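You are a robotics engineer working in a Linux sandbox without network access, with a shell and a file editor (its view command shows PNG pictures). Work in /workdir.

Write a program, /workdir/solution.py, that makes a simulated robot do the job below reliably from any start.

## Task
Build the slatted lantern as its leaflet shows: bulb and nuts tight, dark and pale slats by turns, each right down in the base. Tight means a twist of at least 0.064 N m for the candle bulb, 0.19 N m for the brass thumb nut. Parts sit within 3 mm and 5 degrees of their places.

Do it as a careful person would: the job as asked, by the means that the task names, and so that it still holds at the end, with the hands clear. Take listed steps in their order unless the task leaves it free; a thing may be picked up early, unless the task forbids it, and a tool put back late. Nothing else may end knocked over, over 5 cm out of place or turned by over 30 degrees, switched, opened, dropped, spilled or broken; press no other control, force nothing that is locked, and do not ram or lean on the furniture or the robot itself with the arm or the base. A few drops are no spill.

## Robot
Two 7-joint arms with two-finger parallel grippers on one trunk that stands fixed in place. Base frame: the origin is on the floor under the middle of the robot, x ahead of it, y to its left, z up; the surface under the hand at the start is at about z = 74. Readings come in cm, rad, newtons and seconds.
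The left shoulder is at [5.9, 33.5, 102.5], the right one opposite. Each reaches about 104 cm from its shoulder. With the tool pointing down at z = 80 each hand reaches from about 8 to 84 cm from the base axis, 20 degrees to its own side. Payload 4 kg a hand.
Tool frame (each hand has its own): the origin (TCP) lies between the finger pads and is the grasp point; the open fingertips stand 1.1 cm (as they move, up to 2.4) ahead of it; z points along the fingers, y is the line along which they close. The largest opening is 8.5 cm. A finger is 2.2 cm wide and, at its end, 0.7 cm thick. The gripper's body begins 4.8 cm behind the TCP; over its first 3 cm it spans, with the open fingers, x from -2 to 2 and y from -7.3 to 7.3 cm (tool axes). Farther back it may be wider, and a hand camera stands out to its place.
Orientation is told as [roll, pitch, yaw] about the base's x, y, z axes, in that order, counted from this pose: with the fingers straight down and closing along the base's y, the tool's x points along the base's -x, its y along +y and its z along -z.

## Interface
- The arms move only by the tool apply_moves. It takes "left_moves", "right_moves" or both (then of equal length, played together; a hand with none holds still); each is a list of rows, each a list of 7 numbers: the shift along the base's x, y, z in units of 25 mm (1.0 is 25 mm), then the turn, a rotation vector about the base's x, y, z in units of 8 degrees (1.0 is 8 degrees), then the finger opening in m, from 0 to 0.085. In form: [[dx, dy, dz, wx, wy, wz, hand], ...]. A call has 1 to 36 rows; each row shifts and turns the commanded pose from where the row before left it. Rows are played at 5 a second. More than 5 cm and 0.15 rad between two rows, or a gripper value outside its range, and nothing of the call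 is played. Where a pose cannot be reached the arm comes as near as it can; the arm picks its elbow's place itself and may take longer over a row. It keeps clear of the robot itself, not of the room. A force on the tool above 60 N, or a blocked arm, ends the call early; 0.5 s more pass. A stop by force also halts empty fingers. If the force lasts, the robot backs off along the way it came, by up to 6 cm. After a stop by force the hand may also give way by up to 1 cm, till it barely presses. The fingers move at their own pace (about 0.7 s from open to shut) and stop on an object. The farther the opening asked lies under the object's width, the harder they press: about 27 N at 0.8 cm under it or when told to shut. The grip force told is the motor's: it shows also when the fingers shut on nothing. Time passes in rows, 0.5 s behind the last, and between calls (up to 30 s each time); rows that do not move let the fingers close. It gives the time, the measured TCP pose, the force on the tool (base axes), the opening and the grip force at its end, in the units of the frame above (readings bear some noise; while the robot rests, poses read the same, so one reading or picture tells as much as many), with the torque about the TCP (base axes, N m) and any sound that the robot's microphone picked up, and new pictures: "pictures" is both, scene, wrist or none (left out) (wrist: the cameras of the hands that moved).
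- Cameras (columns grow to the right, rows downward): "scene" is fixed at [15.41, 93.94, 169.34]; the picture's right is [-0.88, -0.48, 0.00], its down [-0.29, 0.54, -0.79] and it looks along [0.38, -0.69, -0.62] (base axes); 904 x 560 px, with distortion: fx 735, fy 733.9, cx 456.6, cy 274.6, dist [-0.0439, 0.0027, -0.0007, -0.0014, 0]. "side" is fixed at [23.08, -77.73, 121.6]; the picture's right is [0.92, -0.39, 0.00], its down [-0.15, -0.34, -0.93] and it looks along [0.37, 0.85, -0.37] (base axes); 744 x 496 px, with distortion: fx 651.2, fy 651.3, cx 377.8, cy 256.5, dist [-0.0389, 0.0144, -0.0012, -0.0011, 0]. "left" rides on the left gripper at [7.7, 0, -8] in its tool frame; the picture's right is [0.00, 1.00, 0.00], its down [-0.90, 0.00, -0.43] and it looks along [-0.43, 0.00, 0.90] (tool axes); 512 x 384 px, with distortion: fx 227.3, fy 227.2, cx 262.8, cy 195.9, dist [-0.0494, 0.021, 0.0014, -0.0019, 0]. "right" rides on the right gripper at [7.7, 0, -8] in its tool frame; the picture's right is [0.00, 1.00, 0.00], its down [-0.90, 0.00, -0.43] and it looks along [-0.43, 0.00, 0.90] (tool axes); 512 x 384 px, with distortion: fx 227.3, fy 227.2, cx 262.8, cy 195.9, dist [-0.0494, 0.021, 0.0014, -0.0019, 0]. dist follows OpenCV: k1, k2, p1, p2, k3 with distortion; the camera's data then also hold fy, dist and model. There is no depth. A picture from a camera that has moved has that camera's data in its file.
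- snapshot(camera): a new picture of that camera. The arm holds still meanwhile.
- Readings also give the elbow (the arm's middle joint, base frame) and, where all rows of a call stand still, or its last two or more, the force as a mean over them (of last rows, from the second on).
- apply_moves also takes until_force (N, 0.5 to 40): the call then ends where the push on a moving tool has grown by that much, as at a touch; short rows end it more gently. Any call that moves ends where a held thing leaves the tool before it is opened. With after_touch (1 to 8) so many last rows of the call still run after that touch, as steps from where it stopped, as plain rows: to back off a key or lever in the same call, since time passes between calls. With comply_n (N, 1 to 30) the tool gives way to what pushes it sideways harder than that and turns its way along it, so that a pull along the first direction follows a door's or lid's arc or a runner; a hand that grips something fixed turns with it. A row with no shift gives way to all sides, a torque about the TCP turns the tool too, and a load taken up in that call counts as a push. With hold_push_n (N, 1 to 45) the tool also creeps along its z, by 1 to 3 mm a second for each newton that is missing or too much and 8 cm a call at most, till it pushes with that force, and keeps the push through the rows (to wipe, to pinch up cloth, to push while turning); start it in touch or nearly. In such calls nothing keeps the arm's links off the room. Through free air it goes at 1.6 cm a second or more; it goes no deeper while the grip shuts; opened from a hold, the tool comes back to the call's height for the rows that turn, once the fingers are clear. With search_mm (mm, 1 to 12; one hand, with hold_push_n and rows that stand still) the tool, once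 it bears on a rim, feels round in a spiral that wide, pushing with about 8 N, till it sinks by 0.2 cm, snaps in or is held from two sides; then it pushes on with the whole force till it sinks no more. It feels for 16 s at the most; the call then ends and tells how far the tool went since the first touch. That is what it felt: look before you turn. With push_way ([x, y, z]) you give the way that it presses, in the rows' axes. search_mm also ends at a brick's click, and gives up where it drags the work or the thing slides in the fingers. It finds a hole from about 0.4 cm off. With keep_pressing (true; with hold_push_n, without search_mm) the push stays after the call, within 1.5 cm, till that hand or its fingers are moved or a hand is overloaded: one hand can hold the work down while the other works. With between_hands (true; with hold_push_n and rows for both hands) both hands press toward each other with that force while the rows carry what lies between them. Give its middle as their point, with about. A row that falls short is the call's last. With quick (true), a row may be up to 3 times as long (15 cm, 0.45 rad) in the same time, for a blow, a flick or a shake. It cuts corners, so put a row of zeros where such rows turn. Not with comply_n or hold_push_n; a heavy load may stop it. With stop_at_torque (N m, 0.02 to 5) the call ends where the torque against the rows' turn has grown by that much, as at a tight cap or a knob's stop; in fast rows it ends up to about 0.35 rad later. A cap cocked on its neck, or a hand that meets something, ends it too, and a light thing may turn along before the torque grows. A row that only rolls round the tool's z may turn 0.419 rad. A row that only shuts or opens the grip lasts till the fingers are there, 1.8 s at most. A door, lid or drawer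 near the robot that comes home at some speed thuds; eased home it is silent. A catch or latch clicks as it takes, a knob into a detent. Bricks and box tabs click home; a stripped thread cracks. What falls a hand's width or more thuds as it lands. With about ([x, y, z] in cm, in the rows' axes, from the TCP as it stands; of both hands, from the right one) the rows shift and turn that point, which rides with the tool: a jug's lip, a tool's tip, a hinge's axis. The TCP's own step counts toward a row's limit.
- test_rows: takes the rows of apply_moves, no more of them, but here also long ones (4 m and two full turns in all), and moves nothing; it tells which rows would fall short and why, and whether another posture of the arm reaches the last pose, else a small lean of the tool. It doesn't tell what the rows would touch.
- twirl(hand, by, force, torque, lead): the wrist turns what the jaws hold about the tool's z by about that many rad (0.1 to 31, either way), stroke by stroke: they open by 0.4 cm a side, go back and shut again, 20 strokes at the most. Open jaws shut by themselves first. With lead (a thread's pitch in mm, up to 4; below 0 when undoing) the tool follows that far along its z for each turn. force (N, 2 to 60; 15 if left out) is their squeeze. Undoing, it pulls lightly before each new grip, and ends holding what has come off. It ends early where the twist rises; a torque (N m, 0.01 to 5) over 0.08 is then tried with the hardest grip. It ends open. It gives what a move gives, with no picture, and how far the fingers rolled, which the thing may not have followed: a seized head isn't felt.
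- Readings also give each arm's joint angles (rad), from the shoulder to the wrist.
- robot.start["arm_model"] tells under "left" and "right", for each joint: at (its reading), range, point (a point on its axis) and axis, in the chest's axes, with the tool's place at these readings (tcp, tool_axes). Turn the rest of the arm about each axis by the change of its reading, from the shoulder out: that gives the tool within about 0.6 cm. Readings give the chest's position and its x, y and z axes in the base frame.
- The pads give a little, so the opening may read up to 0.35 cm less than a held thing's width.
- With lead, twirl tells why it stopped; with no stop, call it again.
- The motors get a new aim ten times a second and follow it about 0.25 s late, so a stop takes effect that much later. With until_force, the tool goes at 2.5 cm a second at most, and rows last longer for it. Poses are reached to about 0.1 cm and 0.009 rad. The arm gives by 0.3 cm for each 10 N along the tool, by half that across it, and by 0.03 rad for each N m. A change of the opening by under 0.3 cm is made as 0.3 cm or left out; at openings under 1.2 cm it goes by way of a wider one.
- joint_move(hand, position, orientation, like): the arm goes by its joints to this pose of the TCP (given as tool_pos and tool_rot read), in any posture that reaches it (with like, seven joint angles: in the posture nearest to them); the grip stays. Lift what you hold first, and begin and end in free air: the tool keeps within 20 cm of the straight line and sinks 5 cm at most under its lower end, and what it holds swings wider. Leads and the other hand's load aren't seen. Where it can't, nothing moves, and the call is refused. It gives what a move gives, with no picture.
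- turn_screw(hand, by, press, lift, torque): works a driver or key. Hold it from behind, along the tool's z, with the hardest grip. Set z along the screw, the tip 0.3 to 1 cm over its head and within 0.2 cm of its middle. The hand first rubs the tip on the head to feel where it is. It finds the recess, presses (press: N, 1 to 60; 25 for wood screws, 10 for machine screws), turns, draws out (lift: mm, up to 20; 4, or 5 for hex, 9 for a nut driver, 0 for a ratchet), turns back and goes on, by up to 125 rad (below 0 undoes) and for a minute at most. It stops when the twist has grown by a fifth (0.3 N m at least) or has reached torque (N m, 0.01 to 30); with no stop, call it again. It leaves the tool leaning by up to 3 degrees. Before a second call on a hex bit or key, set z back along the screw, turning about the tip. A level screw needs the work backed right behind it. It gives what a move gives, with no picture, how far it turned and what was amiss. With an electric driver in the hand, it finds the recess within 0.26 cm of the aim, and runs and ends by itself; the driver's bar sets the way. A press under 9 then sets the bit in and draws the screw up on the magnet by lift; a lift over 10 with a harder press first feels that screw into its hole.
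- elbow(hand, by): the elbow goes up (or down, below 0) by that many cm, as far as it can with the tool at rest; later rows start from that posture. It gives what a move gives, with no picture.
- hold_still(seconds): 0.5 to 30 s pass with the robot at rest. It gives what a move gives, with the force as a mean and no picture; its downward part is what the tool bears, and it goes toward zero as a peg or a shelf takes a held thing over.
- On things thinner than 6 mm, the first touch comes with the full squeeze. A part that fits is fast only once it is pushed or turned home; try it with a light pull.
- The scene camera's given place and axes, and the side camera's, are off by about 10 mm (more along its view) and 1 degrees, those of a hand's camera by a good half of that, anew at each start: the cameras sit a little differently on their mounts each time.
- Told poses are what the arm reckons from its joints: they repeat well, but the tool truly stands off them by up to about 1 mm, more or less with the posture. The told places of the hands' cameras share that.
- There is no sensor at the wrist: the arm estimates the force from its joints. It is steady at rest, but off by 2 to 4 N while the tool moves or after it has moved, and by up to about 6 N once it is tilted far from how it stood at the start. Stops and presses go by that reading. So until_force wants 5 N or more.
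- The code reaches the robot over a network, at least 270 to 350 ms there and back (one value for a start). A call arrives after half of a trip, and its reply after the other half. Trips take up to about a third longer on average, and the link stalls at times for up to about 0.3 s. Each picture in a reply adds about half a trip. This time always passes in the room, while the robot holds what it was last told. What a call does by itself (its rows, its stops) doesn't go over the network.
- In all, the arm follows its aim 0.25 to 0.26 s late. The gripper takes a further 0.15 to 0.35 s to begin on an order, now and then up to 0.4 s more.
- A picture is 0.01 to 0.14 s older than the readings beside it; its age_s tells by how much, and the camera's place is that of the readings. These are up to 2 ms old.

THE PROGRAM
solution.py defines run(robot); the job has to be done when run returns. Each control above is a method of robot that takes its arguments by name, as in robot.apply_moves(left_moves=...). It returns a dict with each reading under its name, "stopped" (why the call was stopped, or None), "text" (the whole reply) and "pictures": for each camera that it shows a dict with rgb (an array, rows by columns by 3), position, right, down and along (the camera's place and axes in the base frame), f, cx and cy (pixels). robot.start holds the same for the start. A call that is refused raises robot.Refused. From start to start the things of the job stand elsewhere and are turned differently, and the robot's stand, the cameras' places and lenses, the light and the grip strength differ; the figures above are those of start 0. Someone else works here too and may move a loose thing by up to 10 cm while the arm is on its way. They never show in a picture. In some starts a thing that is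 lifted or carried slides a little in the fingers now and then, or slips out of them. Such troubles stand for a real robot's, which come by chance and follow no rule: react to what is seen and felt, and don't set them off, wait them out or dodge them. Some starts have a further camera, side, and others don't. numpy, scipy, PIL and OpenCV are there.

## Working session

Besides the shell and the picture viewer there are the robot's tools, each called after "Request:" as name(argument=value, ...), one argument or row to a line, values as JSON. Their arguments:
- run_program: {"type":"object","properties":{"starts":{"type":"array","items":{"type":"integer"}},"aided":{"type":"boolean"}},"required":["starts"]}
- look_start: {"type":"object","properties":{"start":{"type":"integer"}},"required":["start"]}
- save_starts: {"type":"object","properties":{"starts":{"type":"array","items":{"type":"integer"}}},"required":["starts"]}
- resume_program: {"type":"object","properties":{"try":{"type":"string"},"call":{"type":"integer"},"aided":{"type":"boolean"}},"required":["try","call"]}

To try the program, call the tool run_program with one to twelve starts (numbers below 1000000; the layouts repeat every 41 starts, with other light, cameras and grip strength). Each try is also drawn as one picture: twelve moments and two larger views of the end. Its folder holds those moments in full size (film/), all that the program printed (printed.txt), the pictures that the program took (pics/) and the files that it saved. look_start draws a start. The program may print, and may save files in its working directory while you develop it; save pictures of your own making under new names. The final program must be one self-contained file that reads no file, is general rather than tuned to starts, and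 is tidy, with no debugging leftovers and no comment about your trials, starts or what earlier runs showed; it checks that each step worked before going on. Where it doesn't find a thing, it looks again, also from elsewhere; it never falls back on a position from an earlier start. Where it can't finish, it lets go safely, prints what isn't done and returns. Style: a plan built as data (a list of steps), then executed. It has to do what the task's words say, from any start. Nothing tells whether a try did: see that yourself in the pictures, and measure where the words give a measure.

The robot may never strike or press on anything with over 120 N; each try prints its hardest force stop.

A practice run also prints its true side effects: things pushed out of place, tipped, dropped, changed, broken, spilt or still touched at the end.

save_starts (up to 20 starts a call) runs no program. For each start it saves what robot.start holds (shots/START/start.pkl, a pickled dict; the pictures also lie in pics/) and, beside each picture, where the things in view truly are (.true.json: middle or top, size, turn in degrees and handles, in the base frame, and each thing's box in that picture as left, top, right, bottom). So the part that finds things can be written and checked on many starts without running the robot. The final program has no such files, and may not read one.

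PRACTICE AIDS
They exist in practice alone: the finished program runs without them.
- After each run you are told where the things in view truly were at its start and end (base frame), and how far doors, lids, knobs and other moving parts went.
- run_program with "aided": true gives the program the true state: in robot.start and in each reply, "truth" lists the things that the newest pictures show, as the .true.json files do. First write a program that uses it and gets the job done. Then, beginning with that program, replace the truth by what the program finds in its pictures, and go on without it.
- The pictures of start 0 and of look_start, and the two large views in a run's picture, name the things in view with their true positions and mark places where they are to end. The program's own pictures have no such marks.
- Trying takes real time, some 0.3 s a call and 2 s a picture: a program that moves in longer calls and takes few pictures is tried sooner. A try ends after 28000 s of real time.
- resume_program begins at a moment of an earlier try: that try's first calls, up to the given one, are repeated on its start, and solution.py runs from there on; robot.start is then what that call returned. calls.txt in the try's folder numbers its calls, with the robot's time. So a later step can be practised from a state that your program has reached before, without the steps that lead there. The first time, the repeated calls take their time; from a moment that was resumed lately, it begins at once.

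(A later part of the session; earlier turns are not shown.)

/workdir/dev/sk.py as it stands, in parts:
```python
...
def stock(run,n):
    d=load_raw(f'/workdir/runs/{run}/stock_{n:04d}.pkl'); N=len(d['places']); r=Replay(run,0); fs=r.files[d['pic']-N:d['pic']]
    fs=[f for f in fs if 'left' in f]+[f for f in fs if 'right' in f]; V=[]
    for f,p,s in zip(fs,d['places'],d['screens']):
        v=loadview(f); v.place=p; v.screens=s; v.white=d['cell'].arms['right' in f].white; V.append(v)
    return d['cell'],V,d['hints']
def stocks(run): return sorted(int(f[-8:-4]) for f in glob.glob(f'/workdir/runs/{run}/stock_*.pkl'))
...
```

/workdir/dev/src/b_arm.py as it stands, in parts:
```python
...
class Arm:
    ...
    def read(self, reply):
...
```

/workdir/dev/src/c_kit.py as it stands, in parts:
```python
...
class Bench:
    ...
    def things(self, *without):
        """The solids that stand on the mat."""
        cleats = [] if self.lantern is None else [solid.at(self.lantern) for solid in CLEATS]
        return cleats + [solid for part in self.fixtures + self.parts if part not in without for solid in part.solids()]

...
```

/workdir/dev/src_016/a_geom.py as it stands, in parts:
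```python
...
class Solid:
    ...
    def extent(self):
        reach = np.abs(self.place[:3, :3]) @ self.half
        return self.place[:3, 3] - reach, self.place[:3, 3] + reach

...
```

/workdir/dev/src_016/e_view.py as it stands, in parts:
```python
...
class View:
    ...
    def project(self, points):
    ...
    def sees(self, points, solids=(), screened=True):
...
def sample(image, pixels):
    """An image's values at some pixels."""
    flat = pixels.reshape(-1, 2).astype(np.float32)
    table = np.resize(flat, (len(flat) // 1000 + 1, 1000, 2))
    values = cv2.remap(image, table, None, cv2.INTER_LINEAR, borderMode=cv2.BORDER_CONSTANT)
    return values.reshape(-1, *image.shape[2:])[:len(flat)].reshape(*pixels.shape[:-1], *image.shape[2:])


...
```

View /workdir/v/a.png

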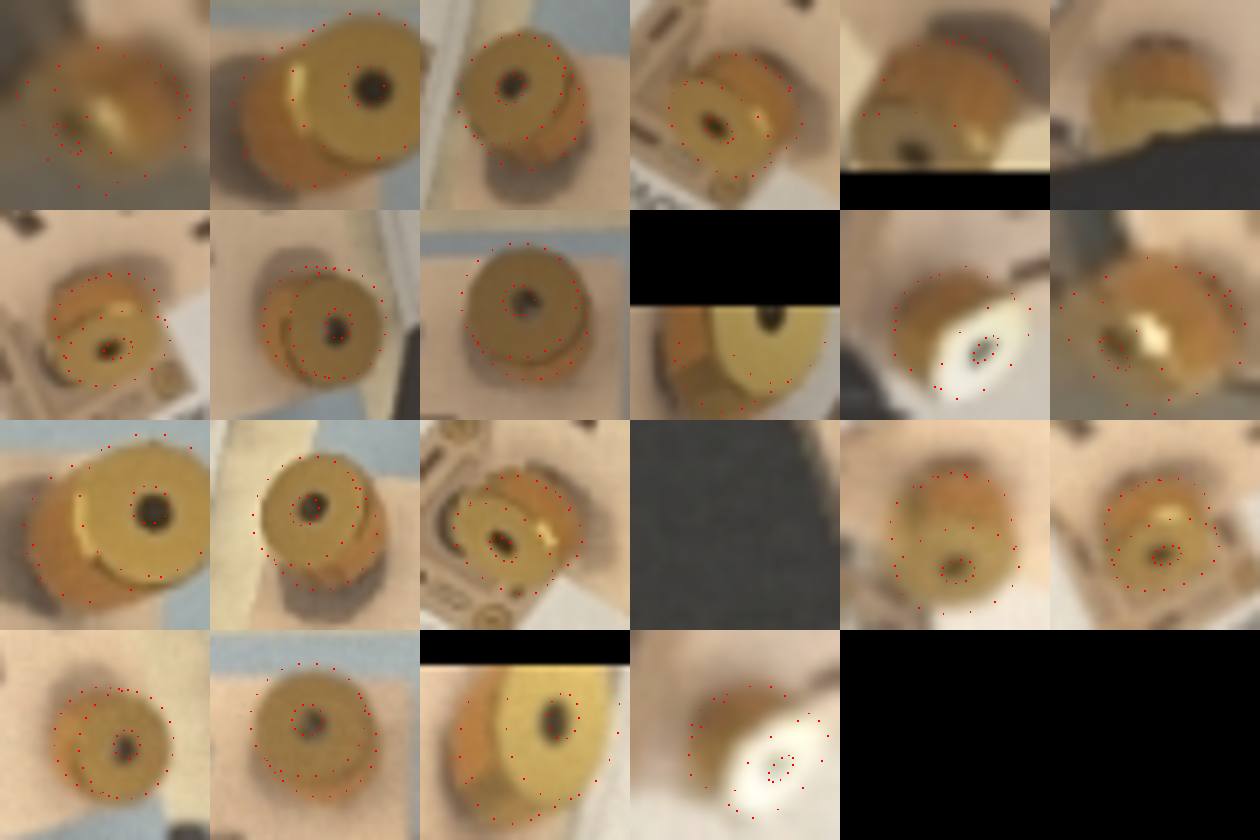

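```bash
cd /workdir/dev; export OMP_NUM_THREADS=1; cat > t44.py <<'E'
exec(open('sk.py').read())
for run in sys.argv[1:]:
    n=stocks(run)[0]; c,V,h=stock(run,n); b=c.bench; (x0,y0,_),(x1,y1,_)=b.mat.extent()
    G=[(lambda g:(cv2.GaussianBlur(g,(0,0),0.8)-cv2.GaussianBlur(g,(0,0),3))/(cv2.GaussianBlur(g,(0,0),3)+10))(v.rgb.astype(np.float32).mean(2)) for v in V]
    for name,xs,ys in (('near',(x0-3.5,x0-1),(y0,y1)),('left',(x0,x1),(y1+1.5,y1+4)),('right',(x0,x1),(y0-4,y0-1.5))):
        out=[]
        for dz in np.arange(-1.6,-0.65,0.1):
            P=np.array(list(product(np.arange(*xs,0.15),np.arange(*ys,0.15),[b.floor+dz])))
            M=np.array([v.sees(P,b.things()) for v in V]); S=np.array([np.clip(sample(g,v.project(P)),-.015,.015) for g,v in zip(G,V)])*M
            out.append(((S.sum(0)**2-(S**2).sum(0)).sum()/((S**2).sum(0)*(M.sum(0)-1)).sum()))
        print(run,name,np.array(out).round(3).tolist(), 'best %.1f'%(-1.6+0.1*np.argmax(out)))
E
python t44.py 020_start88 020_start97 020_start84 020_start121; awk '/^STEP 9 /,/^STEP 10 /' ../runs/020_start121/log.txt | cut -c1-200;  awk '/^STEP 22 /,/^STEP 23 /' ../runs/020_start121/log.txt | cut -c1-200
```

```text
020_start88 near [0.448, 0.47, 0.493, 0.515, 0.531, 0.543, 0.548, 0.549, 0.545, 0.539] best -0.9
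020_start88 left [0.577, 0.633, 0.688, 0.738, 0.795, 0.849, 0.828, 0.783, 0.728, 0.676] best -1.1
020_start88 right [0.601, 0.688, 0.764, 0.833, 0.823, 0.799, 0.752, 0.687, 0.619, 0.569] best -1.3
020_start97 near [0.349, 0.363, 0.377, 0.389, 0.398, 0.406, 0.411, 0.414, 0.415, 0.416] best -0.7
020_start97 left [0.537, 0.595, 0.659, 0.726, 0.794, 0.849, 0.833, 0.804, 0.733, 0.678] best -1.1
020_start97 right [0.563, 0.608, 0.679, 0.746, 0.796, 0.776, 0.742, 0.701, 0.65, 0.588] best -1.2
020_start84 near [0.453, 0.468, 0.486, 0.501, 0.514, 0.521, 0.523, 0.521, 0.516, 0.51] best -1.0
020_start84 left [0.517, 0.58, 0.647, 0.721, 0.783, 0.813, 0.817, 0.774, 0.694, 0.641] best -1.0
020_start84 right [0.549, 0.583, 0.644, 0.691, 0.735, 0.772, 0.737, 0.691, 0.655, 0.616] best -1.1
020_start121 near [0.483, 0.507, 0.531, 0.551, 0.566, 0.574, 0.576, 0.575, 0.571, 0.566] best -1.0
020_start121 left [0.615, 0.658, 0.709, 0.755, 0.774, 0.795, 0.793, 0.773, 0.716, 0.665] best -1.1
020_start121 right [0.593, 0.648, 0.711, 0.733, 0.775, 0.742, 0.722, 0.661, 0.593, 0.543] best -1.2
STEP 9 call 266 t=709.7 real 1321: frame onto the rods
    pick 266 left [72.12 28.65 78.23] yaw -0 lean 20 held [-0.44  5.75  1.71] yaw 0 lean 20 open 5.3 cost 0.25
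    sight 268 l top frame: [72.62 22.91 76.52] ax [-0.1  0. ] tilt 0.1 hd -0.0 moved [ 0.06  0.01 -0.  ] 0.0deg merit 0.79 agr 0.79 seen 1.00 cpu 0.1
    sight 270 l top frame: [72.68 22.91 76.53] ax [-0.   0.1] tilt 0.1 hd -0.0 moved [0.06 0.   0.01] 0.2deg merit 0.77 agr 0.77 seen 0.88 cpu 0.1
frame onto the rods: the left arm stopped: stopped in row 6 (left hand): the held thing left the tool; the commanded pose is now the measured one
  RECOVER 275
    survey cpu 3 lantern [67.04 -9.08 77.71] ax [0. 0.] tilt 0.0 hd -0.1
      top frame [72.7  23.5  76.53] ax [-0.2 -0.1] tilt 0.2 hd 0.5 0.76
      dark slat [ 56.02 -31.56  75.6 ] ax [0.2 1.1] tilt 1.1 hd 0.3 0.76
      dark slat [ 65.11 -46.55  75.63] ax [-0.2  1.1] tilt 1.1 hd 0.2 0.74
      dark slat [ 56.05 -41.57  75.64] ax [0.2 1.2] tilt 1.2 hd 0.7 0.70
      dark slat [ 65.1  -41.57  75.61] ax [-0.2  1.1] tilt 1.2 hd 0.2 0.66
      pale slat [ 65.03 -31.59  75.64] ax [0.1 1.2] tilt 1.2 hd -0.0 0.74
      pale slat [ 56.04 -46.54  75.63] ax [0.1 1.1] tilt 1.1 hd 0.1 0.73
      pale slat [ 65.05 -36.58  75.64] ax [-0.   1.2] tilt 1.2 hd -0.2 0.72
      pale slat [ 56.06 -36.56  75.61] ax [0.1 1.1] tilt 1.1 hd -0.1 0.72
      thumb nut [54.08  1.92 75.31] ax [0. 0.] tilt 0.0 hd 0.0 0.81
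      thumb nut [52.07 16.7  75.31] ax [0. 0.] tilt 0.0 hd 0.0 0.77
      thumb nut [ 69.84 -31.47  75.31] ax [0. 0.] tilt 0.0 hd 0.0 0.73
      thumb nut [ 49.38 -17.09  74.31] ax [0. 0.] tilt 0.0 hd 0.0 0.69
      bulb holder [ 61.52 -23.57  75.38] ax [0.9 0.4] tilt 1.0 hd -0.1 0.80
    pick 301 left [72.2  29.24 78.24] yaw 1 lean 20 held [-0.44  5.75  1.71] yaw 0 lean 20 open 5.3 cost 0.25
    sight 303 l top frame: [72.73 23.51 76.52] ax [-0.1 -0.1] tilt 0.1 hd 0.6 moved [ 0.03  0.02 -0.  ] 0.1deg merit 0.80 agr 0.80 seen 0.95 cpu 0.1
    sight 305 l top frame: [72.75 23.53 76.52] ax [-0.   0.1] tilt 0.1 hd 0.6 moved [ 0.02  0.02 -0.  ] 0.2deg merit 0.76 agr 0.76 seen 0.88 cpu 0.1
    sight 311 l top frame: [67.07 -9.07 95.94] ax [0.2 0.1] tilt 0.2 hd 0.4 moved [-0.04 -0.03  0.07] 0.4deg merit 0.72 agr 0.72 seen 0.66 cpu 0.4
    watch 312 [ 61.96 -17.67 101.93] yaw 60 lean 35 cpu 0.2
    sight 315 lr top frame: [66.88 -8.97 93.23] ax [0.3 0.5] tilt 0.5 hd 0.1 moved [-0.09  0.06 -0.06] 0.4deg merit 0.75 agr 0.75 seen 1.58 cpu 1.0 | brass collar off [0.06 0.02 0.  ] -0.0
    steer 316 x1 miss [ 0.04 -0.01  0.03] ax [ 0.25 -0.18] tool [66.74 -3.38 94.92] yaw -0 lean 20
    lower 317 short 0.51 miss [ 0.05 -0.08] f [-0.8  1.8  2.5] op 3.49 TOUCH
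    sight 319 lr top frame: [67.08 -9.13 91.25] ax [4.5 0.1] tilt 4.5 hd -0.3 moved [-0.01  0.03  0.02] 4.6deg merit 0.73 agr 0.73 seen 1.52 cpu 0.9 | brass collar off [0.05 0.03 0.  ] -0.0
    lower 321 short -0.07 miss [0.07 0.19] f [-1.3 -2.5 11.5] op 3.49 
    sight 323 lr top frame: [67.11 -9.01 90.69] ax [-0.1  0.1] tilt 0.1 hd -0.5 moved [-0.   -0.12  0.05] 4.6deg merit 0.73 agr 0.73 seen 1.50 cpu 0.9 | brass collar off [0.04 0.03 0.  ] -0.0
    sight 327 lr top frame: [67.1  -9.02 90.69] ax [0.  0.1] tilt 0.1 hd -0.3 moved [ 0.05  0.06 -0.02] 0.3deg merit 0.72 agr 0.72 seen 1.85 cpu 0.4 | brass collar off [0.04 0.03 0.  ] 0.0
STEP 10 call 327 t=836.2 real 1604: nut onto the far left rod
STEP 22 call 744 t=1898.5 real 4605: pale slat into the far side
    pick 744 right [ 63.76 -31.18  93.7 ] yaw 1 lean 59 held [-1.3   0.   18.08] yaw 0 lean 59 open 2.3 cost 2.51
    sight 747 r pale slat: [ 65.35 -31.61  75.63] ax [-0.1  2.5] tilt 2.5 hd 0.0 moved [ 0.29 -0.06  0.  ] 1.3deg merit 0.79 agr 0.79 seen 0.62 cpu 0.1
    sight 755 r pale slat: [73.06 -7.36 95.29] ax [0.1 1. ] tilt 1.0 hd 89.6 moved [ 0.07 -0.39 -0.03] 1.3deg merit 0.76 agr 0.76 seen 0.84 cpu 0.1
    watch 756 [ 61.82  -4.66 105.65] yaw -15 lean 20 cpu 0.2
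    sight 759 lr pale slat: [72.83 -7.71 92.22] ax [0.5 0.4] tilt 0.6 hd 89.1 moved [-0.02 -0.09 -0.09] 0.9deg merit 0.75 agr 0.75 seen 1.55 cpu 0.4 | top frame off [0.05 0.01 0.  ] -0.7
    steer 760 x1 miss [ 0.02 -0.01  0.04] ax [ 0.12 -0.03] tool [ 72.99  -8.36 110.47] yaw 91 lean 60
    sight 762 lr pale slat: [72.95 -7.25 92.4 ] ax [ 0.4 -0.6] tilt 0.8 hd 89.0 moved [0.01 0.01 0.05] 0.8deg merit 0.71 agr 0.71 seen 1.55 cpu 0.4 | top frame off [ 0.04  0.   -0.  ] -0.7
    steer 764 x2 miss [ 0.03 -0.03 -0.02] ax [0.21 0.15] tool [ 73.01  -8.25 110.37] yaw 92 lean 59
    lower 765 short 14.69 miss [ 0.15 -0.  ] f [-1.9  0.2  2.2] op 0.47 TOUCH
    sight 767 lr pale slat: [72.93 -7.29 90.89] ax [ 0.3 -0.2] tilt 0.4 hd 89.8 moved [-0.06 -0.11 -0.01] 0.4deg merit 0.76 agr 0.76 seen 1.55 cpu 0.4 | top frame off [ 0.04 -0.   -0.  ] -0.7
    steer 770 x3 miss [-0.02  0.01  0.09] ax [ 0.52 -0.26] tool [ 73.12  -8.35 109.65] yaw 92 lean 60
    lower 771 short 14.70 miss [ 0.05 -0.07] f [-1.1 -0.6  4.8] op 0.47 TOUCH
    sight 773 lr pale slat: [72.92 -7.29 91.  ] ax [ 0.8 -0.6] tilt 0.9 hd 90.2 moved [ 0.03 -0.04  0.08] 0.3deg merit 0.78 agr 0.78 seen 1.55 cpu 0.4 | top frame off [ 0.04 -0.01 -0.  ] -0.7
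    steer 775 x2 miss [ 0.04  0.01 -0.05] ax [-0.17  0.05] tool [ 73.04  -8.29 109.54] yaw 91 lean 60
    lower 776 short 14.53 miss [ 0.15 -0.05] f [-1.7 -1.  -2. ] op 0.47 TOUCH
    sight 778 lr pale slat: [72.94 -7.34 90.79] ax [0.3 0. ] tilt 0.3 hd 89.4 moved [-0.05 -0.11  0.05] 0.3deg merit 0.79 agr 0.79 seen 1.53 cpu 0.4 | top frame off [ 0.04 -0.   -0.  ] -0.7
    steer 780 x2 miss [-0.04 -0.03  0.03] ax [-0.35  0.03] tool [ 72.72  -8.3  109.35] yaw 92 lean 60
    lower 781 short 14.75 miss [-0.02  0.08] f [-0.8 -0.3  1.8] op 0.47 TOUCH
    sight 783 lr pale slat: [72.96 -7.3  90.86] ax [-0.4  0.1] tilt 0.4 hd 89.4 moved [ 0.14 -0.21 -0.1 ] 0.9deg merit 0.78 agr 0.78 seen 1.54 cpu 0.4 | top frame off [ 0.05 -0.01 -0.  ] -0.7
    steer 786 x3 miss [-0.01 -0.03 -0.03] ax [ 0.25 -0.21] tool [ 73.03  -8.26 109.45] yaw 92 lean 61
    lower 787 short 14.70 miss [0.14 0.05] f [-1.7 -0.9  2.9] op 0.47 TOUCH
    sight 789 lr pale slat: [72.94 -7.28 90.93] ax [ 0.6 -0.3] tilt 0.7 hd 89.9 moved [-0.03 -0.15  0.02] 0.6deg merit 0.75 agr 0.75 seen 1.52 cpu 0.4 | top frame off [ 0.04 -0.01 -0.  ] -0.7
    steer 791 x2 miss [-0.01 -0.04 -0.01] ax [0.33 0.06] tool [ 72.98  -8.45 109.51] yaw 92 lean 62
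    lower 792 short 14.67 miss [ 0.14 -0.08] f [-1.9 -2.4  3.2] op 0.5 TOUCH
    sight 794 lr pale slat: [72.94 -7.37 90.88] ax [ 0.4 -0.2] tilt 0.4 hd 89.7 moved [-0.04 -0.11 -0.01] 0.4deg merit 0.78 agr 0.78 seen 1.52 cpu 0.3 | top frame off [ 0.04 -0.01 -0.  ] -0.7
    steer 796 x2 miss [-0.    0.05 -0.07] ax [0.01 0.27] tool [ 72.93  -8.17 109.4 ] yaw 92 lean 62
    lower 797 short 14.62 miss [0.04 0.13] f [-0.3 -0.7  3.1] op 0.47 TOUCH
    sight 799 lr pale slat: [72.94 -7.32 90.82] ax [0.2 0.5] tilt 0.5 hd 89.5 moved [ 0.07 -0.27 -0.01] 0.9deg merit 0.80 agr 0.80 seen 1.49 cpu 0.4 | top frame off [ 0.05 -0.01  0.  ] -0.7
    lower 800 short 14.58 miss [ 0.23 -0.16] f [-1.8 -1.   2.5] op 0.5 TOUCH
    sight 802 lr pale slat: [72.94 -7.31 90.81] ax [0.4 0.6] tilt 0.7 hd 89.1 moved [-0.13  0.03  0.02] 0.4deg merit 0.79 agr 0.79 seen 1.51 cpu 0.4 | top frame off [ 0.05 -0.01 -0.  ] -0.6
    lower 803 short 12.67 miss [-0.01 -0.29] f [-4.  -0.2 -5.3] op 0.5 TOUCH
    sight 805 lr pale slat: [72.91 -7.33 89.1 ] ax [0.5 0.6] tilt 0.7 hd 89.2 moved [0.08 0.14 0.21] 0.6deg merit 0.79 agr 0.79 seen 1.55 cpu 0.4 | top frame off [ 0.04  0.   -0.  ] -0.4
pale slat into the far side: the pale slat does not go into its place
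  RECOVER 805
    sight 810 r pale slat: [72.87 -7.12 95.31] ax [ 0.3 -0.6] tilt 0.6 hd 89.7 moved [-0.03  0.06  0.  ] 0.3deg merit 0.75 agr 0.75 seen 0.80 cpu 0.1
    watch 811 [ 61.79  -4.29 105.55] yaw -15 lean 20 cpu 0.2
    sight 814 lr pale slat: [72.77 -7.01 92.39] ax [ 0.4 -0.9] tilt 1.0 hd 90.3 moved [-0.    0.05  0.08] 0.4deg merit 0.71 agr 0.71 seen 1.54 cpu 0.4 | top frame off [ 0.04  0.01 -0.  ] -0.2
    steer 815 x1 miss [-0.01 -0.   -0.01] ax [0.15 0.22] tool [ 72.92  -8.05 110.  ] yaw 92 lean 61
    lower 816 short 15.31 miss [ 0.08 -0.02] f [ 0.6 -0.9  3.7] op 0.47 TOUCH
    sight 818 lr pale slat: [72.94 -7.24 91.52] ax [0.2 0.3] tilt 0.4 hd 89.6 moved [ 0.02 -0.03 -0.01] 0.3deg merit 0.76 agr 0.76 seen 1.53 cpu 0.4 | top frame off [ 0.04  0.01 -0.  ] -0.2
    steer 821 x3 miss [0.03 0.01 0.03] ax [ 0.01 -0.11] tool [ 72.95  -8.16 109.84] yaw 92 lean 62
    lower 822 short 15.27 miss [0.09 0.03] f [-0.2 -0.7  1.6] op 0.47 TOUCH
    sight 824 lr pale slat: [72.95 -7.26 91.48] ax [0.2 0.1] tilt 0.3 hd 89.2 moved [ 0.02 -0.1  -0.  ] 0.4deg merit 0.76 agr 0.76 seen 1.52 cpu 0.4 | top frame off [ 0.04  0.   -0.  ] -0.2
    steer 825 x1 miss [-0.03  0.01  0.1 ] ax [-0.05  0.2 ] tool [ 72.99  -8.06 109.88] yaw 93 lean 62
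    lower 826 short 15.31 miss [0.2  0.12] f [-2.1 -2.3  3.1] op 0.5 TOUCH
    sight 828 lr pale slat: [72.93 -7.22 91.51] ax [0.7 0.1] tilt 0.7 hd 90.2 moved [-0.11 -0.16 -0.01] 0.6deg merit 0.77 agr 0.77 seen 1.53 cpu 0.4 | top frame off [ 0.04  0.01 -0.  ] -0.1
    steer 831 x3 miss [ 0.01 -0.02  0.02] ax [-0.03 -0.37] tool [ 72.75  -8.19 109.82] yaw 92 lean 63
    lower 832 short 15.27 miss [-0.05 -0.02] f [-0.7 -2.4  4.2] op 0.47 TOUCH
    sight 834 lr pale slat: [72.95 -7.21 91.49] ax [-0.4 -0.3] tilt 0.5 hd 89.6 moved [ 0.16 -0.    0.  ] 0.6deg merit 0.74 agr 0.74 seen 1.52 cpu 0.4 | top frame off [0.04 0.01 0.  ] -0.0
    steer 836 x2 miss [-0.02  0.01 -0.03] ax [-0.06  0.09] tool [ 72.82  -7.84 109.76] yaw 92 lean 62
    lower 837 short 1.90 miss [0.03 0.15] f [-0.9 -0.9  4.4] op 0.47 TOUCH
    sight 839 lr pale slat: [72.95 -7.72 78.09] ax [0.2 2.2] tilt 2.2 hd 89.5 moved [ 0.08 -0.68 -0.02] 2.2deg merit 0.47 agr 0.55 seen 0.58 cpu 0.4 | top frame off [0.04 0.01 0.  ] 0.1
    lower 841 short 1.77 miss [ 0.13 -0.18] f [-3.4 -1.9  2.6] op 0.5 TOUCH
    sight 843 lr pale slat: [72.65 -7.82 77.94] ax [1.1 2.5] tilt 2.7 hd 90.1 moved [-0.33 -0.45 -0.03] 1.8deg merit 0.37 agr 0.52 seen 0.55 cpu 0.4 | top frame off [ 0.05 -0.    0.  ] 0.2
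    lower 845 short 1.70 miss [-0.2  -0.45] f [-5.6 -2.7  3.3] op 0.5 TOUCH
    sight 847 lr pale slat: [72.65 -7.95 77.91] ax [1.7 3.2] tilt 3.6 hd 90.2 moved [ 0.02 -0.3   0.  ] 0.9deg merit 0.36 agr 0.54 seen 0.51 cpu 0.4 | top frame off [ 0.11 -0.    0.01] 0.3
    lower 849 short 1.60 miss [-0.03 -0.45] f [-6.9 -1.9  1.1] op 0.5 TOUCH
    sight 851 lr pale slat: [72.78 -8.01 77.82] ax [1.8 3.3] tilt 3.8 hd 90.7 moved [-0.02 -0.37  0.01] 1.1deg merit 0.28 agr 0.48 seen 0.52 cpu 0.4 | top frame off [ 0.06 -0.01  0.01] 0.4
    steer 856 x5 miss [-0.   -0.07  0.12] ax [0.22 0.48] tool [72.9  -8.   96.27] yaw 93 lean 67
    lower 857 short 1.55 miss [-0.07 -0.02] f [-3.1 -4.1  2.1] op 0.5 TOUCH
    sight 859 lr pale slat: [72.56 -7.58 77.75] ax [1.4 1.6] tilt 2.1 hd 89.9 moved [-0.21 -0.37 -0.01] 1.4deg merit 0.40 agr 0.62 seen 0.41 cpu 0.4 | top frame off [0.04 0.01 0.  ] 0.3
    steer 864 x5 miss [ 0.1  -0.08  0.16] ax [-0.54  0.37] tool [72.73 -7.92 96.23] yaw 94 lean 69
pale slat into the far side: the pale slat does not go into its place
  RECOVER 864
    sight 869 r pale slat: [73.4  -8.13 95.2 ] ax [-1.5  3. ] tilt 3.3 hd 89.4 moved [ 0.54 -0.84 -0.04] 3.2deg merit 0.68 agr 0.68 seen 0.68 cpu 0.1
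    sight 871 r pale slat: [72.81 -7.19 95.44] ax [0.  0.4] tilt 0.4 hd 90.1 moved [ 0.02 -0.06 -0.01] 0.5deg merit 0.67 agr 0.67 seen 0.71 cpu 0.1
    watch 872 [ 61.77  -4.14 105.71] yaw -15 lean 20 cpu 0.2
    sight 875 lr pale slat: [72.87 -7.08 92.22] ax [ 0.1 -0.2] tilt 0.2 hd 90.2 moved [0.06 0.13 0.03] 0.5deg merit 0.75 agr 0.75 seen 1.40 cpu 0.3 | top frame off [0.03 0.01 0.  ] 0.5
    steer 877 x2 miss [-0.02  0.04 -0.12] ax [0.04 0.08] tool [ 72.7   -7.81 109.93] yaw 92 lean 71
    lower 878 short 1.97 miss [0.1  0.15] f [-0.1 -1.7  5.6] op 0.5 TOUCH
    sight 880 lr pale slat: [72.93 -7.73 78.17] ax [0.  2.3] tilt 2.3 hd 89.6 moved [-0.01 -0.68 -0.02] 2.1deg merit 0.37 agr 0.53 seen 0.46 cpu 0.4 | top frame off [0.03 0.   0.01] 0.5
    steer 885 x5 miss [ 0.11 -0.03  0.02] ax [-0.64  1.06] tool [72.6  -7.61 96.53] yaw 93 lean 73
    lower 886 short 2.46 miss [0.34 0.14] f [ 1.  -3.3  3.3] op 0.5 TOUCH
    sight 888 lr pale slat: [73.38 -8.2  78.42] ax [-1.7  4.8] tilt 5.1 hd 89.1 moved [ 0.2  -1.16 -0.25] 4.5deg merit 0.54 agr 0.60 seen 0.57 cpu 0.4 | top frame off [ 0.03 -0.    0.01] 0.5
    lower 890 short 1.67 miss [ 0.79 -0.84] f [-2.4 -1.7  2.3] op 0.47 TOUCH
    sight 892 lr pale slat: [73.52 -8.17 77.8 ] ax [-2.1  4.2] tilt 4.7 hd 88.7 moved [-0.12 -0.14 -0.08] 0.4deg merit 0.57 agr 0.65 seen 0.51 cpu 0.4 | top frame off [ 0.03 -0.01  0.  ] 0.5
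    steer 897 x5 miss [-0.11 -0.03  0.02] ax [ 0.78 -0.06] tool [72.95 -8.1  96.48] yaw 92 lean 78
    lower 898 short 1.42 miss [0.03 0.27] f [-2.2 -4.1  3.9] op 0.5 TOUCH
    sight 900 lr pale slat: [72.96 -7.66 77.62] ax [0.5 2. ] tilt 2.0 hd 89.8 moved [ 0.08 -0.74 -0.02] 2.3deg merit 0.43 agr 0.59 seen 0.40 cpu 0.4 | top frame off [0.04 0.01 0.01] 0.6
    lower 902 short 1.30 miss [ 0.32 -0.26] f [-3.5 -3.2  3. ] op 0.5 TOUCH
    sight 904 lr pale slat: [73.2  -7.97 77.49] ax [-0.3  3. ] tilt 3.0 hd 88.7 moved [ 0.03 -0.51 -0.03] 1.8deg merit 0.52 agr 0.66 seen 0.43 cpu 0.4 | top frame off [ 0.05 -0.01  0.01] 0.1
    steer 909 x5 miss [ 0.07 -0.05  0.19] ax [-0.54 -0.1 ] tool [72.49 -8.24 96.34] yaw 93 lean 83
    lower 910 short 1.84 miss [0.45 0.12] f [0.2 0.4 0.1] op 0.5 TOUCH
    sight 912 lr pale slat: [73.49 -7.01 78.24] ax [-1.9 -0.8] tilt 2.1 hd 89.1 moved [0.2  0.06 0.19] 0.7deg merit 0.58 agr 0.66 seen 0.50 cpu 0.4 | top frame off [0.05 0.01 0.  ] 0.4
    lower 914 short 0.63 miss [0.66 0.4 ] f [-5.1 -3.1  7. ] op 0.5 TOUCH
    sight 916 lr pale slat: [73.51 -7.14 76.82] ax [-1.3 -0.4] tilt 1.3 hd 89.4 moved [ 0.01 -0.35 -0.02] 0.9deg merit 0.52 agr 0.64 seen 0.42 cpu 0.4 | top frame off [0.05 0.01 0.01] 0.3
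    sight 920 lr pale slat: [72.91 -7.03 75.79] ax [ 0.  -0.4] tilt 0.4 hd 90.0 moved [ 0.07  0.16 -0.42] 0.6deg merit 0.59 agr 0.66 seen 0.49 cpu 0.2 | top frame off [0.04 0.01 0.  ] 0.3
pale slat into the far side: the pale slat is not seen in its place
  RECOVER 920
    survey cpu 1 lantern [67.04 -9.08 77.71] ax [0. 0.] tilt 0.0 hd -0.1
      pale slat [ 65.11 -36.61  75.61] ax [-0.1  2.5] tilt 2.5 hd -0.1 0.79
      pale slat [ 56.1 -46.6  75.6] ax [0.  2.5] tilt 2.5 hd -0.1 0.77
      pale slat [ 56.09 -36.6   75.6 ] ax [0.1 2.5] tilt 2.5 hd 0.0 0.75
      pale slat [72.92 -6.99 76.21] ax [-0.1 -0.3] tilt 0.3 hd 90.0 0.49
      bulb holder [ 61.47 -23.55  75.38] ax [0.9 0.4] tilt 1.0 hd -0.2 0.80
STEP 23 call 947 t=2275.5 real 5970: pale slat into the left side
```

```bash
cd /workdir/dev; export OMP_NUM_THREADS=1; cat mv.sh; ./mv.sh 020_start121 757 842 | grep -v snap | cut -c1-260; awk '/^STEP 18 /,/^STEP 19 /' ../runs/020_start121/log.txt | cut -c1-200
```

```text
#!/bin/bash
# mv.sh RUN FROM TO : compact moves
awk -v a=$2 -v b=$3 '$1>=a && $1<=b' /workdir/runs/$1/moves.txt | sed -E 's/apply_moves/am/; s/\[ +/[/g; s/ +\]/]/g; s/  +/ /g; s/ q \[[^]]*\]//; s/stop_at_torque/sat/; s/until_force/uf/; s/; the commanded.*//; s/ \((left|right) hand\)//; s/, / /g' | cut -c1-${W:-200}
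757 t=1938.7 am r 3 [72.9 -8.59 110.35] yaw 90 lean 59 f [-1.2 -2.1 2.7] tq [-0.13 -0.36 -0.44] op 0.47 sq 32.4 
760 t=1941.9 am r 1 [72.99 -8.36 110.47] yaw 91 lean 60 f [0.5 -2.5 2.1] tq [-0.07 -0.24 -0.19] op 0.47 sq 32.4 
763 t=1944.4 am r 1 [73. -8.33 110.35] yaw 92 lean 60 f [-2.3 -0.8 1.8] tq [-0.1 -0.46 -0.51] op 0.47 sq 32.3 
764 t=1946.2 am r 1 [73.01 -8.25 110.37] yaw 92 lean 59 f [-0.8 -2.6 2.4] tq [-0.05 -0.39 -0.28] op 0.47 sq 32.8 
765 t=1948.6 am r 33 {'uf': 8} [73. -8.27 108.97] yaw 91 lean 60 f [-1.9 0.2 2.2] tq [-0.06 -0.42 -0.4] op 0.47 sq 31.9 stopped in row 7: the force on the tool changed by as much as was asked
768 t=1951.1 am r 1 [72.97 -8.2 109.54] yaw 92 lean 59 f [0.3 -0.3 0.5] tq [-0.04 -0.32 -0.15] op 0.47 sq 32.0 
769 t=1952.2 am r 1 [73.02 -8.35 109.5] yaw 91 lean 60 f [-1.1 -1.2 1.3] tq [-0.12 -0.36 -0.29] op 0.47 sq 32.2 
770 t=1953.2 am r 1 [73.12 -8.35 109.65] yaw 92 lean 60 f [-1.5 -2.3 0.7] tq [0.09 -0.42 -0.5] op 0.47 sq 32.2 
771 t=1955.4 am r 31 {'uf': 11} [73.11 -8.41 108.98] yaw 91 lean 60 f [-1.1 -0.6 4.8] tq [-0.35 -0.43 -0.47] op 0.47 sq 32.1 stopped in row 7: the force on the tool changed by as much as was asked
774 t=1958.0 am r 1 [73.12 -8.34 109.59] yaw 92 lean 60 f [-1.6 -0.4 1.8] tq [-0.2 -0.43 -0.48] op 0.47 sq 32.0 
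775 t=1959.0 am r 1 [73.04 -8.29 109.54] yaw 91 lean 60 f [-0.3 -1.0 1.1] tq [-0.09 -0.39 -0.25] op 0.47 sq 32.2 
776 t=1961.2 am r 31 {'uf': 11} [73.01 -8.26 108.73] yaw 91 lean 60 f [-1.7 -1.0 -2.0] tq [-0.28 -0.23 -0.47] op 0.47 sq 31.7 stopped in row 6: the force on the tool changed by as much as was asked
779 t=1963.7 am r 1 [72.96 -8.1 109.52] yaw 92 lean 60 f [-1.1 -1.7 1.1] tq [-0.28 -0.45 -0.42] op 0.47 sq 32.0 
780 t=1964.8 am r 1 [72.72 -8.3 109.35] yaw 92 lean 60 f [0.2 -2.2 2.6] tq [-0.34 -0.37 -0.23] op 0.5 sq 32.3 
781 t=1966.9 am r 31 {'uf': 11} [72.79 -8.2 108.89] yaw 92 lean 61 f [-0.8 -0.3 1.8] tq [-0.17 -0.41 -0.55] op 0.47 sq 32.2 stopped in row 6: the force on the tool changed by as much as was asked
784 t=1969.4 am r 1 [72.91 -8.24 109.47] yaw 92 lean 61 f [-0.7 -2.0 2.2] tq [-0.24 -0.39 -0.29] op 0.5 sq 32.3 
785 t=1970.5 am r 1 [73.08 -8.13 109.45] yaw 92 lean 61 f [0.6 -1.0 1.6] tq [-0.44 -0.25 -0.07] op 0.5 sq 31.8 
786 t=1971.5 am r 1 [73.03 -8.26 109.45] yaw 92 lean 61 f [-0.1 -2.4 2.2] tq [-0.3 -0.37 -0.22] op 0.5 sq 32.0 
787 t=1973.7 am r 31 {'uf': 11} [73.03 -8.31 108.92] yaw 92 lean 62 f [-1.7 -0.9 2.9] tq [-0.32 -0.23 -0.33] op 0.47 sq 32.4 stopped in row 6: the force on the tool changed by as much as was asked
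790 t=1976.4 am r 1 [72.96 -8.32 109.49] yaw 92 lean 61 f [-1.7 -0.8 1.2] tq [-0.19 -0.4 -0.37] op 0.47 sq 32.2 
791 t=1977.4 am r 1 [72.98 -8.45 109.51] yaw 92 lean 62 f [0.2 -1.5 2.5] tq [-0.23 -0.19 -0.19] op 0.47 sq 32.3 
792 t=1979.6 am r 31 {'uf': 11} [73. -8.38 108.87] yaw 92 lean 62 f [-1.9 -2.4 3.2] tq [-0.09 -0.34 -0.53] op 0.5 sq 32.1 stopped in row 7: the force on the tool changed by as much as was asked
795 t=1982.1 am r 1 [73.03 -8.41 109.53] yaw 91 lean 62 f [-0.5 -3.0 1.9] tq [0.07 -0.31 -0.36] op 0.47 sq 32.6 
796 t=1983.1 am r 1 [72.93 -8.17 109.4] yaw 92 lean 62 f [-0.7 -1.8 2.1] tq [-0.08 -0.3 -0.36] op 0.47 sq 31.9 
797 t=1985.3 am r 31 {'uf': 11} [72.91 -8.13 108.82] yaw 91 lean 62 f [-0.3 -0.7 3.1] tq [-0.17 -0.26 -0.51] op 0.47 sq 31.7 stopped in row 7: the force on the tool changed by as much as was asked
800 t=1988.8 am r 30 {'uf': 11} [73.03 -8.12 108.79] yaw 91 lean 62 f [-1.8 -1.0 2.5] tq [-0.06 -0.3 -0.65] op 0.5 sq 31.7 stopped in row 6: the force on the tool changed by as much as was asked
803 t=1992.8 am r 30 {'uf': 11} [72.97 -8.11 106.87] yaw 91 lean 61 f [-4.0 -0.2 -5.3] tq [-0.17 -0.38 -0.74] op 0.5 sq 32.0 stopped in row 8: the force on the tool changed by as much as was asked
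806 t=1995.3 am l 1 [61.76 -4.66 107.65] yaw -15 lean 20 f [0.7 0.4 -1.4] tq [-0.12 0.16 0.08] op 8.53 sq 0.1 
807 t=1997.0 am r 4 [72.86 -8.1 113.52] yaw 92 lean 61 f [0.0 -1.1 0.9] tq [0.0 -0.42 -0.18] op 0.47 sq 32.6 
808 t=2001.2 am l 13 [45.07 43.9 103.01] yaw 30 lean 0 f [-1.0 2.0 0.3] tq [-0.13 -0.06 0.06] op 8.53 sq 0.1 
809 t=2002.3 am r 1 [72.9 -8.25 113.07] yaw 92 lean 62 f [-1.5 -1.3 1.7] tq [-0.13 -0.44 -0.41] op 0.47 sq 32.6 
811 t=2006.7 am l 13 [61.79 -4.29 105.55] yaw -15 lean 20 f [-1.0 1.2 0.8] tq [-0.17 0.11 -0.03] op 8.53 sq 0.1 
812 t=2008.2 am r 3 [72.82 -8.19 110.07] yaw 92 lean 62 f [0.4 -3.2 2.9] tq [-0.28 -0.29 -0.12] op 0.47 sq 31.9 
815 t=2010.7 am r 1 [72.92 -8.05 110.] yaw 92 lean 61 f [-1.4 -1.3 1.7] tq [-0.19 -0.42 -0.34] op 0.47 sq 32.2 
816 t=2012.8 am r 33 {'uf': 8} [72.96 -8.07 109.22] yaw 92 lean 61 f [0.6 -0.9 3.7] tq [-0.32 -0.4 -0.26] op 0.47 sq 32.1 stopped in row 6: the force on the tool changed by as much as was asked
819 t=2015.3 am r 1 [72.96 -7.98 109.82] yaw 92 lean 61 f [-0.9 0.6 0.3] tq [-0.12 -0.42 -0.25] op 0.47 sq 32.1 
820 t=2016.4 am r 1 [72.95 -8.28 109.79] yaw 92 lean 62 f [-1.2 1.1 1.2] tq [-0.21 -0.4 -0.24] op 0.47 sq 32.6 
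821 t=2017.5 am r 1 [72.95 -8.16 109.84] yaw 92 lean 62 f [-1.0 0.7 0.7] tq [-0.12 -0.38 -0.25] op 0.47 sq 32.0 
822 t=2019.6 am r 32 {'uf': 11} [72.96 -8.14 109.18] yaw 92 lean 62 f [-0.2 -0.7 1.6] tq [0.08 -0.29 -0.33] op 0.47 sq 32.8 stopped in row 6: the force on the tool changed by as much as was asked
825 t=2022.1 am r 1 [72.99 -8.06 109.88] yaw 93 lean 62 f [-1.1 -1.1 1.8] tq [-0.25 -0.41 -0.31] op 0.47 sq 31.9 
826 t=2024.3 am r 32 {'uf': 11} [73.07 -8.05 109.21] yaw 92 lean 62 f [-2.1 -2.3 3.1] tq [0.01 -0.33 -0.42] op 0.5 sq 32.7 stopped in row 7: the force on the tool changed by as much as was asked
829 t=2026.8 am r 1 [72.75 -8.06 109.78] yaw 93 lean 62 f [0.1 -2.1 1.8] tq [-0.1 -0.29 -0.26] op 0.47 sq 32.1 
830 t=2027.8 am r 1 [72.76 -8.08 109.8] yaw 92 lean 63 f [-1.2 -1.4 2.4] tq [-0.22 -0.33 -0.34] op 0.47 sq 32.3 
831 t=2029.0 am r 1 [72.75 -8.19 109.82] yaw 92 lean 63 f [-1.9 -1.2 1.4] tq [-0.08 -0.31 -0.38] op 0.47 sq 32.0 
832 t=2031.1 am r 32 {'uf': 11} [72.75 -8.14 109.18] yaw 92 lean 63 f [-0.7 -2.4 4.2] tq [-0.26 -0.25 -0.28] op 0.47 sq 32.6 stopped in row 6: the force on the tool changed by as much as was asked
835 t=2034.4 am r 1 [72.83 -7.94 109.85] yaw 92 lean 63 f [-0.2 -0.8 1.1] tq [-0.1 -0.22 -0.33] op 0.47 sq 32.3 
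836 t=2035.4 am r 1 [72.82 -7.84 109.76] yaw 92 lean 62 f [-2.0 -1.7 1.4] tq [-0.04 -0.31 -0.44] op 0.47 sq 32.6 
837 t=2042.9 am r 32 {'uf': 11} [72.92 -7.89 95.81] yaw 92 lean 62 f [-0.9 -0.9 4.4] tq [-0.28 -0.31 -0.33] op 0.47 sq 32.6 stopped in row 31: the force on the tool changed by as much as was asked
840 t=2061.8 am r 2 {'hold_push_n': 10 'search_mm': 4 'push_way': [0 0 -1]} [72.97 -8.08 95.81] yaw 93 lean 63 f [-5.0 8.1 9.4] tq [0.29 -0.18 -0.27] op 0.47 sq 32.8 the right tool went since the firs
841 t=2063.9 am r 7 {'uf': 11} [72.93 -7.91 95.69] yaw 93 lean 63 f [-3.4 -1.9 2.6] tq [-0.01 -0.29 -0.24] op 0.5 sq 31.9 stopped in row 6: the force on the tool changed by as much as was asked
STEP 18 call 644 t=1695.3 real 4191: dark slat into the far side
    pick 644 right [ 63.23 -41.2   94.17] yaw 1 lean 59 held [-1.81  0.   18.59] yaw 0 lean 59 open 2.3 cost 3.53
    sight 646 r dark slat: [ 65.12 -41.48  75.6 ] ax [-0.3  1.9] tilt 1.9 hd 0.4 moved [-0.02  0.06  0.  ] 0.8deg merit 0.53 agr 0.69 seen 0.36 cpu 0.1
    sight 653 r dark slat: [72.73 -9.94 95.28] ax [-0.2 -2.4] tilt 2.5 hd 89.9 moved [ 0.09  0.75 -0.01] 2.1deg merit 0.84 agr 0.84 seen 0.84 cpu 0.2
    sight 655 r dark slat: [ 72.78 -11.19  95.28] ax [0.3 0.2] tilt 0.4 hd 89.7 moved [-0.02 -0.13 -0.11] 0.6deg merit 0.87 agr 0.87 seen 0.86 cpu 0.1
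    watch 656 [63.05 -8.68 99.07] yaw -15 lean 35 cpu 0.1
    sight 659 lr dark slat: [ 72.94 -11.54  92.3 ] ax [-0.2  1.6] tilt 1.6 hd 89.1 moved [ 0.05 -0.57  0.14] 1.5deg merit 0.81 agr 0.81 seen 1.42 cpu 0.4 | top frame off [ 0.03 -0.02 -0.  ] -0.5
    steer 661 x2 miss [-0.01  0.03 -0.1 ] ax [-0.28  0.15] tool [ 72.67 -12.79 110.81] yaw 91 lean 59
    sight 663 lr dark slat: [ 72.84 -11.02  92.3 ] ax [-0.2 -0.1] tilt 0.3 hd 89.6 moved [-0.01  0.01  0.09] 0.4deg merit 0.80 agr 0.80 seen 1.43 cpu 0.4 | top frame off [ 0.02 -0.02  0.  ] -0.6
    steer 666 x3 miss [-0.01 -0.   -0.  ] ax [0.08 0.21] tool [ 72.79 -12.84 110.82] yaw 91 lean 59
    lower 667 short 0.24 miss [ 0.02 -0.05] f [1.1 0.3 4.2] op 0.47 TOUCH
    sight 669 lr dark slat: [ 73.07 -11.02  76.44] ax [-0.3 -0.4] tilt 0.5 hd 90.0 moved [ 0.22  0.01 -0.01] 0.5deg merit 0.44 agr 0.55 seen 0.41 cpu 0.4 | top frame off [0.01 0.   0.03] -0.5
    sight 673 lr dark slat: [ 72.88 -11.04  76.25] ax [-0.   0.1] tilt 0.1 hd 89.8 moved [ 0.04 -0.05  0.04] 0.3deg merit 0.68 agr 0.70 seen 0.57 cpu 0.3 | top frame off [ 0.01 -0.01  0.01] -0.5
STEP 19 call 673 t=1747.7 real 4315: dark slat into the left side
```

```bash
cd /workdir/dev; cat rs.py | head -60; for s in 88 121; do awk '/^STEP 18 /,/^STEP 26 /' ../runs/020_start$s/log.txt | grep -E "^STEP|lower" | cut -c1-120 | grep -v "lower [89][0-9][0-9] short 1" ; done
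```

```text
# replay of a sight call: python rs.py RUN CALL
exec(open('/workdir/dev/off.py').read())
_d=open('/workdir/dev/dbg.py').read()
exec(_d[_d.index("def pdesc"):_d.index("def extra")]); exec(_d[_d.index("KINDS_ ="):_d.index("class Pk")]); exec(_d[_d.index("def load_cell"):_d.index("def wrapf")])
class Replay:
    def __init__(s,run,pic):
        s.files=sorted(glob.glob(f'/workdir/runs/{run}/pics/*.png'),key=lambda f:int(os.path.basename(f).split('_')[0])); s.files=[f for f in s.files if not os.path.basename(f).startswith('000')]; s.pic=pic; s.shown=[]
    def snapshot(s,camera):
        f=s.files[s.pic]; s.pic+=1; assert camera in f,(f,camera); s.shown.append(f)
        d=json.load(open(f.replace('.png','.json'))); d['rgb']=np.array(Image.open(f).convert('RGB')); return {'pictures':{camera:d}}
def load_sight(run,n):
    r=Replay(run,0); d=load_sight_raw(run,n,r); r.pic=d['pic']; return d
def load_sight_raw(run,n,r):
    class U(pickle.Unpickler):
        def persistent_load(s,p): return KINDS_[p[1]] if p[0]=='kind' else r
    raw=U(open(f'/workdir/runs/{run}/sight_{n:03d}.pkl','rb')).load(); seen={}
    def mk(o):
        if isinstance(o,dict) and '__cls' in o:
            if id(o) not in seen:
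                c=globals()[o['__cls']]; x=seen[id(o)]=c.__new__(c); x.__dict__.update({k:mk(v) for k,v in o.items() if k!='__cls'})
            return seen[id(o)]
        return type(o)(mk(v) for v in o) if type(o) in (list,tuple) else o
    return {k:mk(v) for k,v in raw.items()}
def replay(run,n):
    d=load_sight(run,n); c=d['cell']; arms=[a for a in c.arms if a.side in d['arms']]; was=d['part'].place
    body=c.sight(d['part'],arms,*d['args'],**d['kw']); return c,d['part'],body,was
def sights(run): return sorted(int(f[-7:-4]) for f in glob.glob(f'/workdir/runs/{run}/sight_*.pkl'))
def prev(run,n): return max(k for k in sights(run) if k<n)
if __name__=='__main__':
    ims=[]
    for a in sys.argv[1:]:
        run,n=a.split(':'); c,part,body,was=replay(run,prev(run,int(n)))
        print(a,part.kind.name,pdesc(part.place),'merit %.2f agr %.2f seen %.2f'%(body.merit(),body.agreement,body.seen),c.robot.shown)
        for v in body.views:
            W=int(os.environ.get('W',512)); c0=v.project(carry(part.place,(0,0,float(os.environ.get('H',part.kind.height/2))))) if W<512 else v.size/2
            lo=np.round(c0-(W/2,W*3/8)).astype(int); S=int(os.environ.get('S',512)); z=S/W
            im=Image.fromarray(v.rgb).crop((*lo,lo[0]+W,lo[1]+W*3//4)).resize((S,S*3//4),Image.BICUBIC); dr=ImageDraw.Draw(im); t=Trace(part.kind,part.place,v,body.solids)
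            if len(t.points):
                for p in (t.laid(part.place)[1]+.5-lo)*z: dr.rectangle([p[0]-.5,p[1]-.5,p[0]+.5,p[1]+.5],fill=(255,0,0))
            dr.text((3,3),a,fill=(255,255,0)); ims.append(im)
    sheet(ims,'rs.png',int(os.environ.get('C',2)))
STEP 18 call 558 t=1442.0 real 3636: dark slat into the far side
    lower 574 short 0.21 miss [ 0.15 -0.02] f [-1.9 -2.1  6.1] op 0.48 
STEP 19 call 580 t=1496.9 real 3749: dark slat into the left side
    lower 602 short -0.33 miss [ 0.08 -0.03] f [-1.1  1.8  2.4] op 0.48 
STEP 20 call 608 t=1553.8 real 3864: dark slat into the right side
    lower 622 short 0.28 miss [ 0.05 -0.08] f [0.3 2.6 2. ] op 0.52 TOUCH
STEP 21 call 628 t=1587.2 real 3941: dark slat into the near side
    lower 644 short 0.26 miss [-0.02  0.06] f [ 0.7 -0.1  1.2] op 0.48 TOUCH
STEP 22 call 650 t=1637.8 real 4044: pale slat into the far side
    lower 673 short -0.14 miss [0.04 0.05] f [-0.4 -1.3  3. ] op 0.48 
STEP 23 call 679 t=1698.7 real 4180: pale slat into the left side
    lower 695 short 0.25 miss [0.07 0.1 ] f [0.6 2.7 7.8] op 0.52 
STEP 24 call 701 t=1749.3 real 4275: pale slat into the right side
    lower 716 short 0.13 miss [0.2  0.08] f [-0.4  1.7  7.1] op 0.52 
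STEP 25 call 722 t=1783.9 real 4347: pale slat into the near side
    lower 739 short -0.04 miss [0.02 0.11] f [-1.4  0.3  3.7] op 0.48 TOUCH
STEP 26 call 745 t=1836.1 real 4445: hands clear
STEP 18 call 644 t=1695.3 real 4191: dark slat into the far side
    lower 667 short 0.24 miss [ 0.02 -0.05] f [1.1 0.3 4.2] op 0.47 TOUCH
STEP 19 call 673 t=1747.7 real 4315: dark slat into the left side
    lower 690 short 0.19 miss [ 0.04 -0.02] f [-0.9 -1.5  1.4] op 0.47 TOUCH
STEP 20 call 696 t=1802.1 real 4415: dark slat into the right side
    lower 711 short 0.16 miss [ 0.03 -0.  ] f [-0.2 -3.2  1.3] op 0.47 TOUCH
STEP 21 call 717 t=1840.5 real 4505: dark slat into the near side
    lower 738 short 0.20 miss [0.14 0.07] f [ 0.1 -1.5  3. ] op 0.47 TOUCH
STEP 22 call 744 t=1898.5 real 4605: pale slat into the far side
    lower 765 short 14.69 miss [ 0.15 -0.  ] f [-1.9  0.2  2.2] op 0.47 TOUCH
    lower 771 short 14.70 miss [ 0.05 -0.07] f [-1.1 -0.6  4.8] op 0.47 TOUCH
    lower 776 short 14.53 miss [ 0.15 -0.05] f [-1.7 -1.  -2. ] op 0.47 TOUCH
    lower 781 short 14.75 miss [-0.02  0.08] f [-0.8 -0.3  1.8] op 0.47 TOUCH
    lower 787 short 14.70 miss [0.14 0.05] f [-1.7 -0.9  2.9] op 0.47 TOUCH
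    lower 792 short 14.67 miss [ 0.14 -0.08] f [-1.9 -2.4  3.2] op 0.5 TOUCH
    lower 797 short 14.62 miss [0.04 0.13] f [-0.3 -0.7  3.1] op 0.47 TOUCH
    lower 886 short 2.46 miss [0.34 0.14] f [ 1.  -3.3  3.3] op 0.5 TOUCH
    lower 914 short 0.63 miss [0.66 0.4 ] f [-5.1 -3.1  7. ] op 0.5 TOUCH
STEP 23 call 947 t=2275.5 real 5970: pale slat into the left side
    lower 962 short -0.12 miss [-0.03  0.1 ] f [-0.5  0.1  3.7] op 0.47 
STEP 24 call 968 t=2318.7 real 6044: pale slat into the right side
    lower 982 short 0.77 miss [0.12 0.09] f [ 0.1 -1.6  0.9] op 0.47 TOUCH
    lower 986 short -0.11 miss [-0.04  0.  ] f [-4.2 -2.7  6.3] op 0.47 
STEP 25 call 992 t=2360.5 real 6139: pale slat into the near side
    lower 1010 short -0.26 miss [ 0.08 -0.06] f [-0.3 -1.   1.7] op 0.5 
STEP 26 call 1016 t=2416.8 real 6222: hands clear
```

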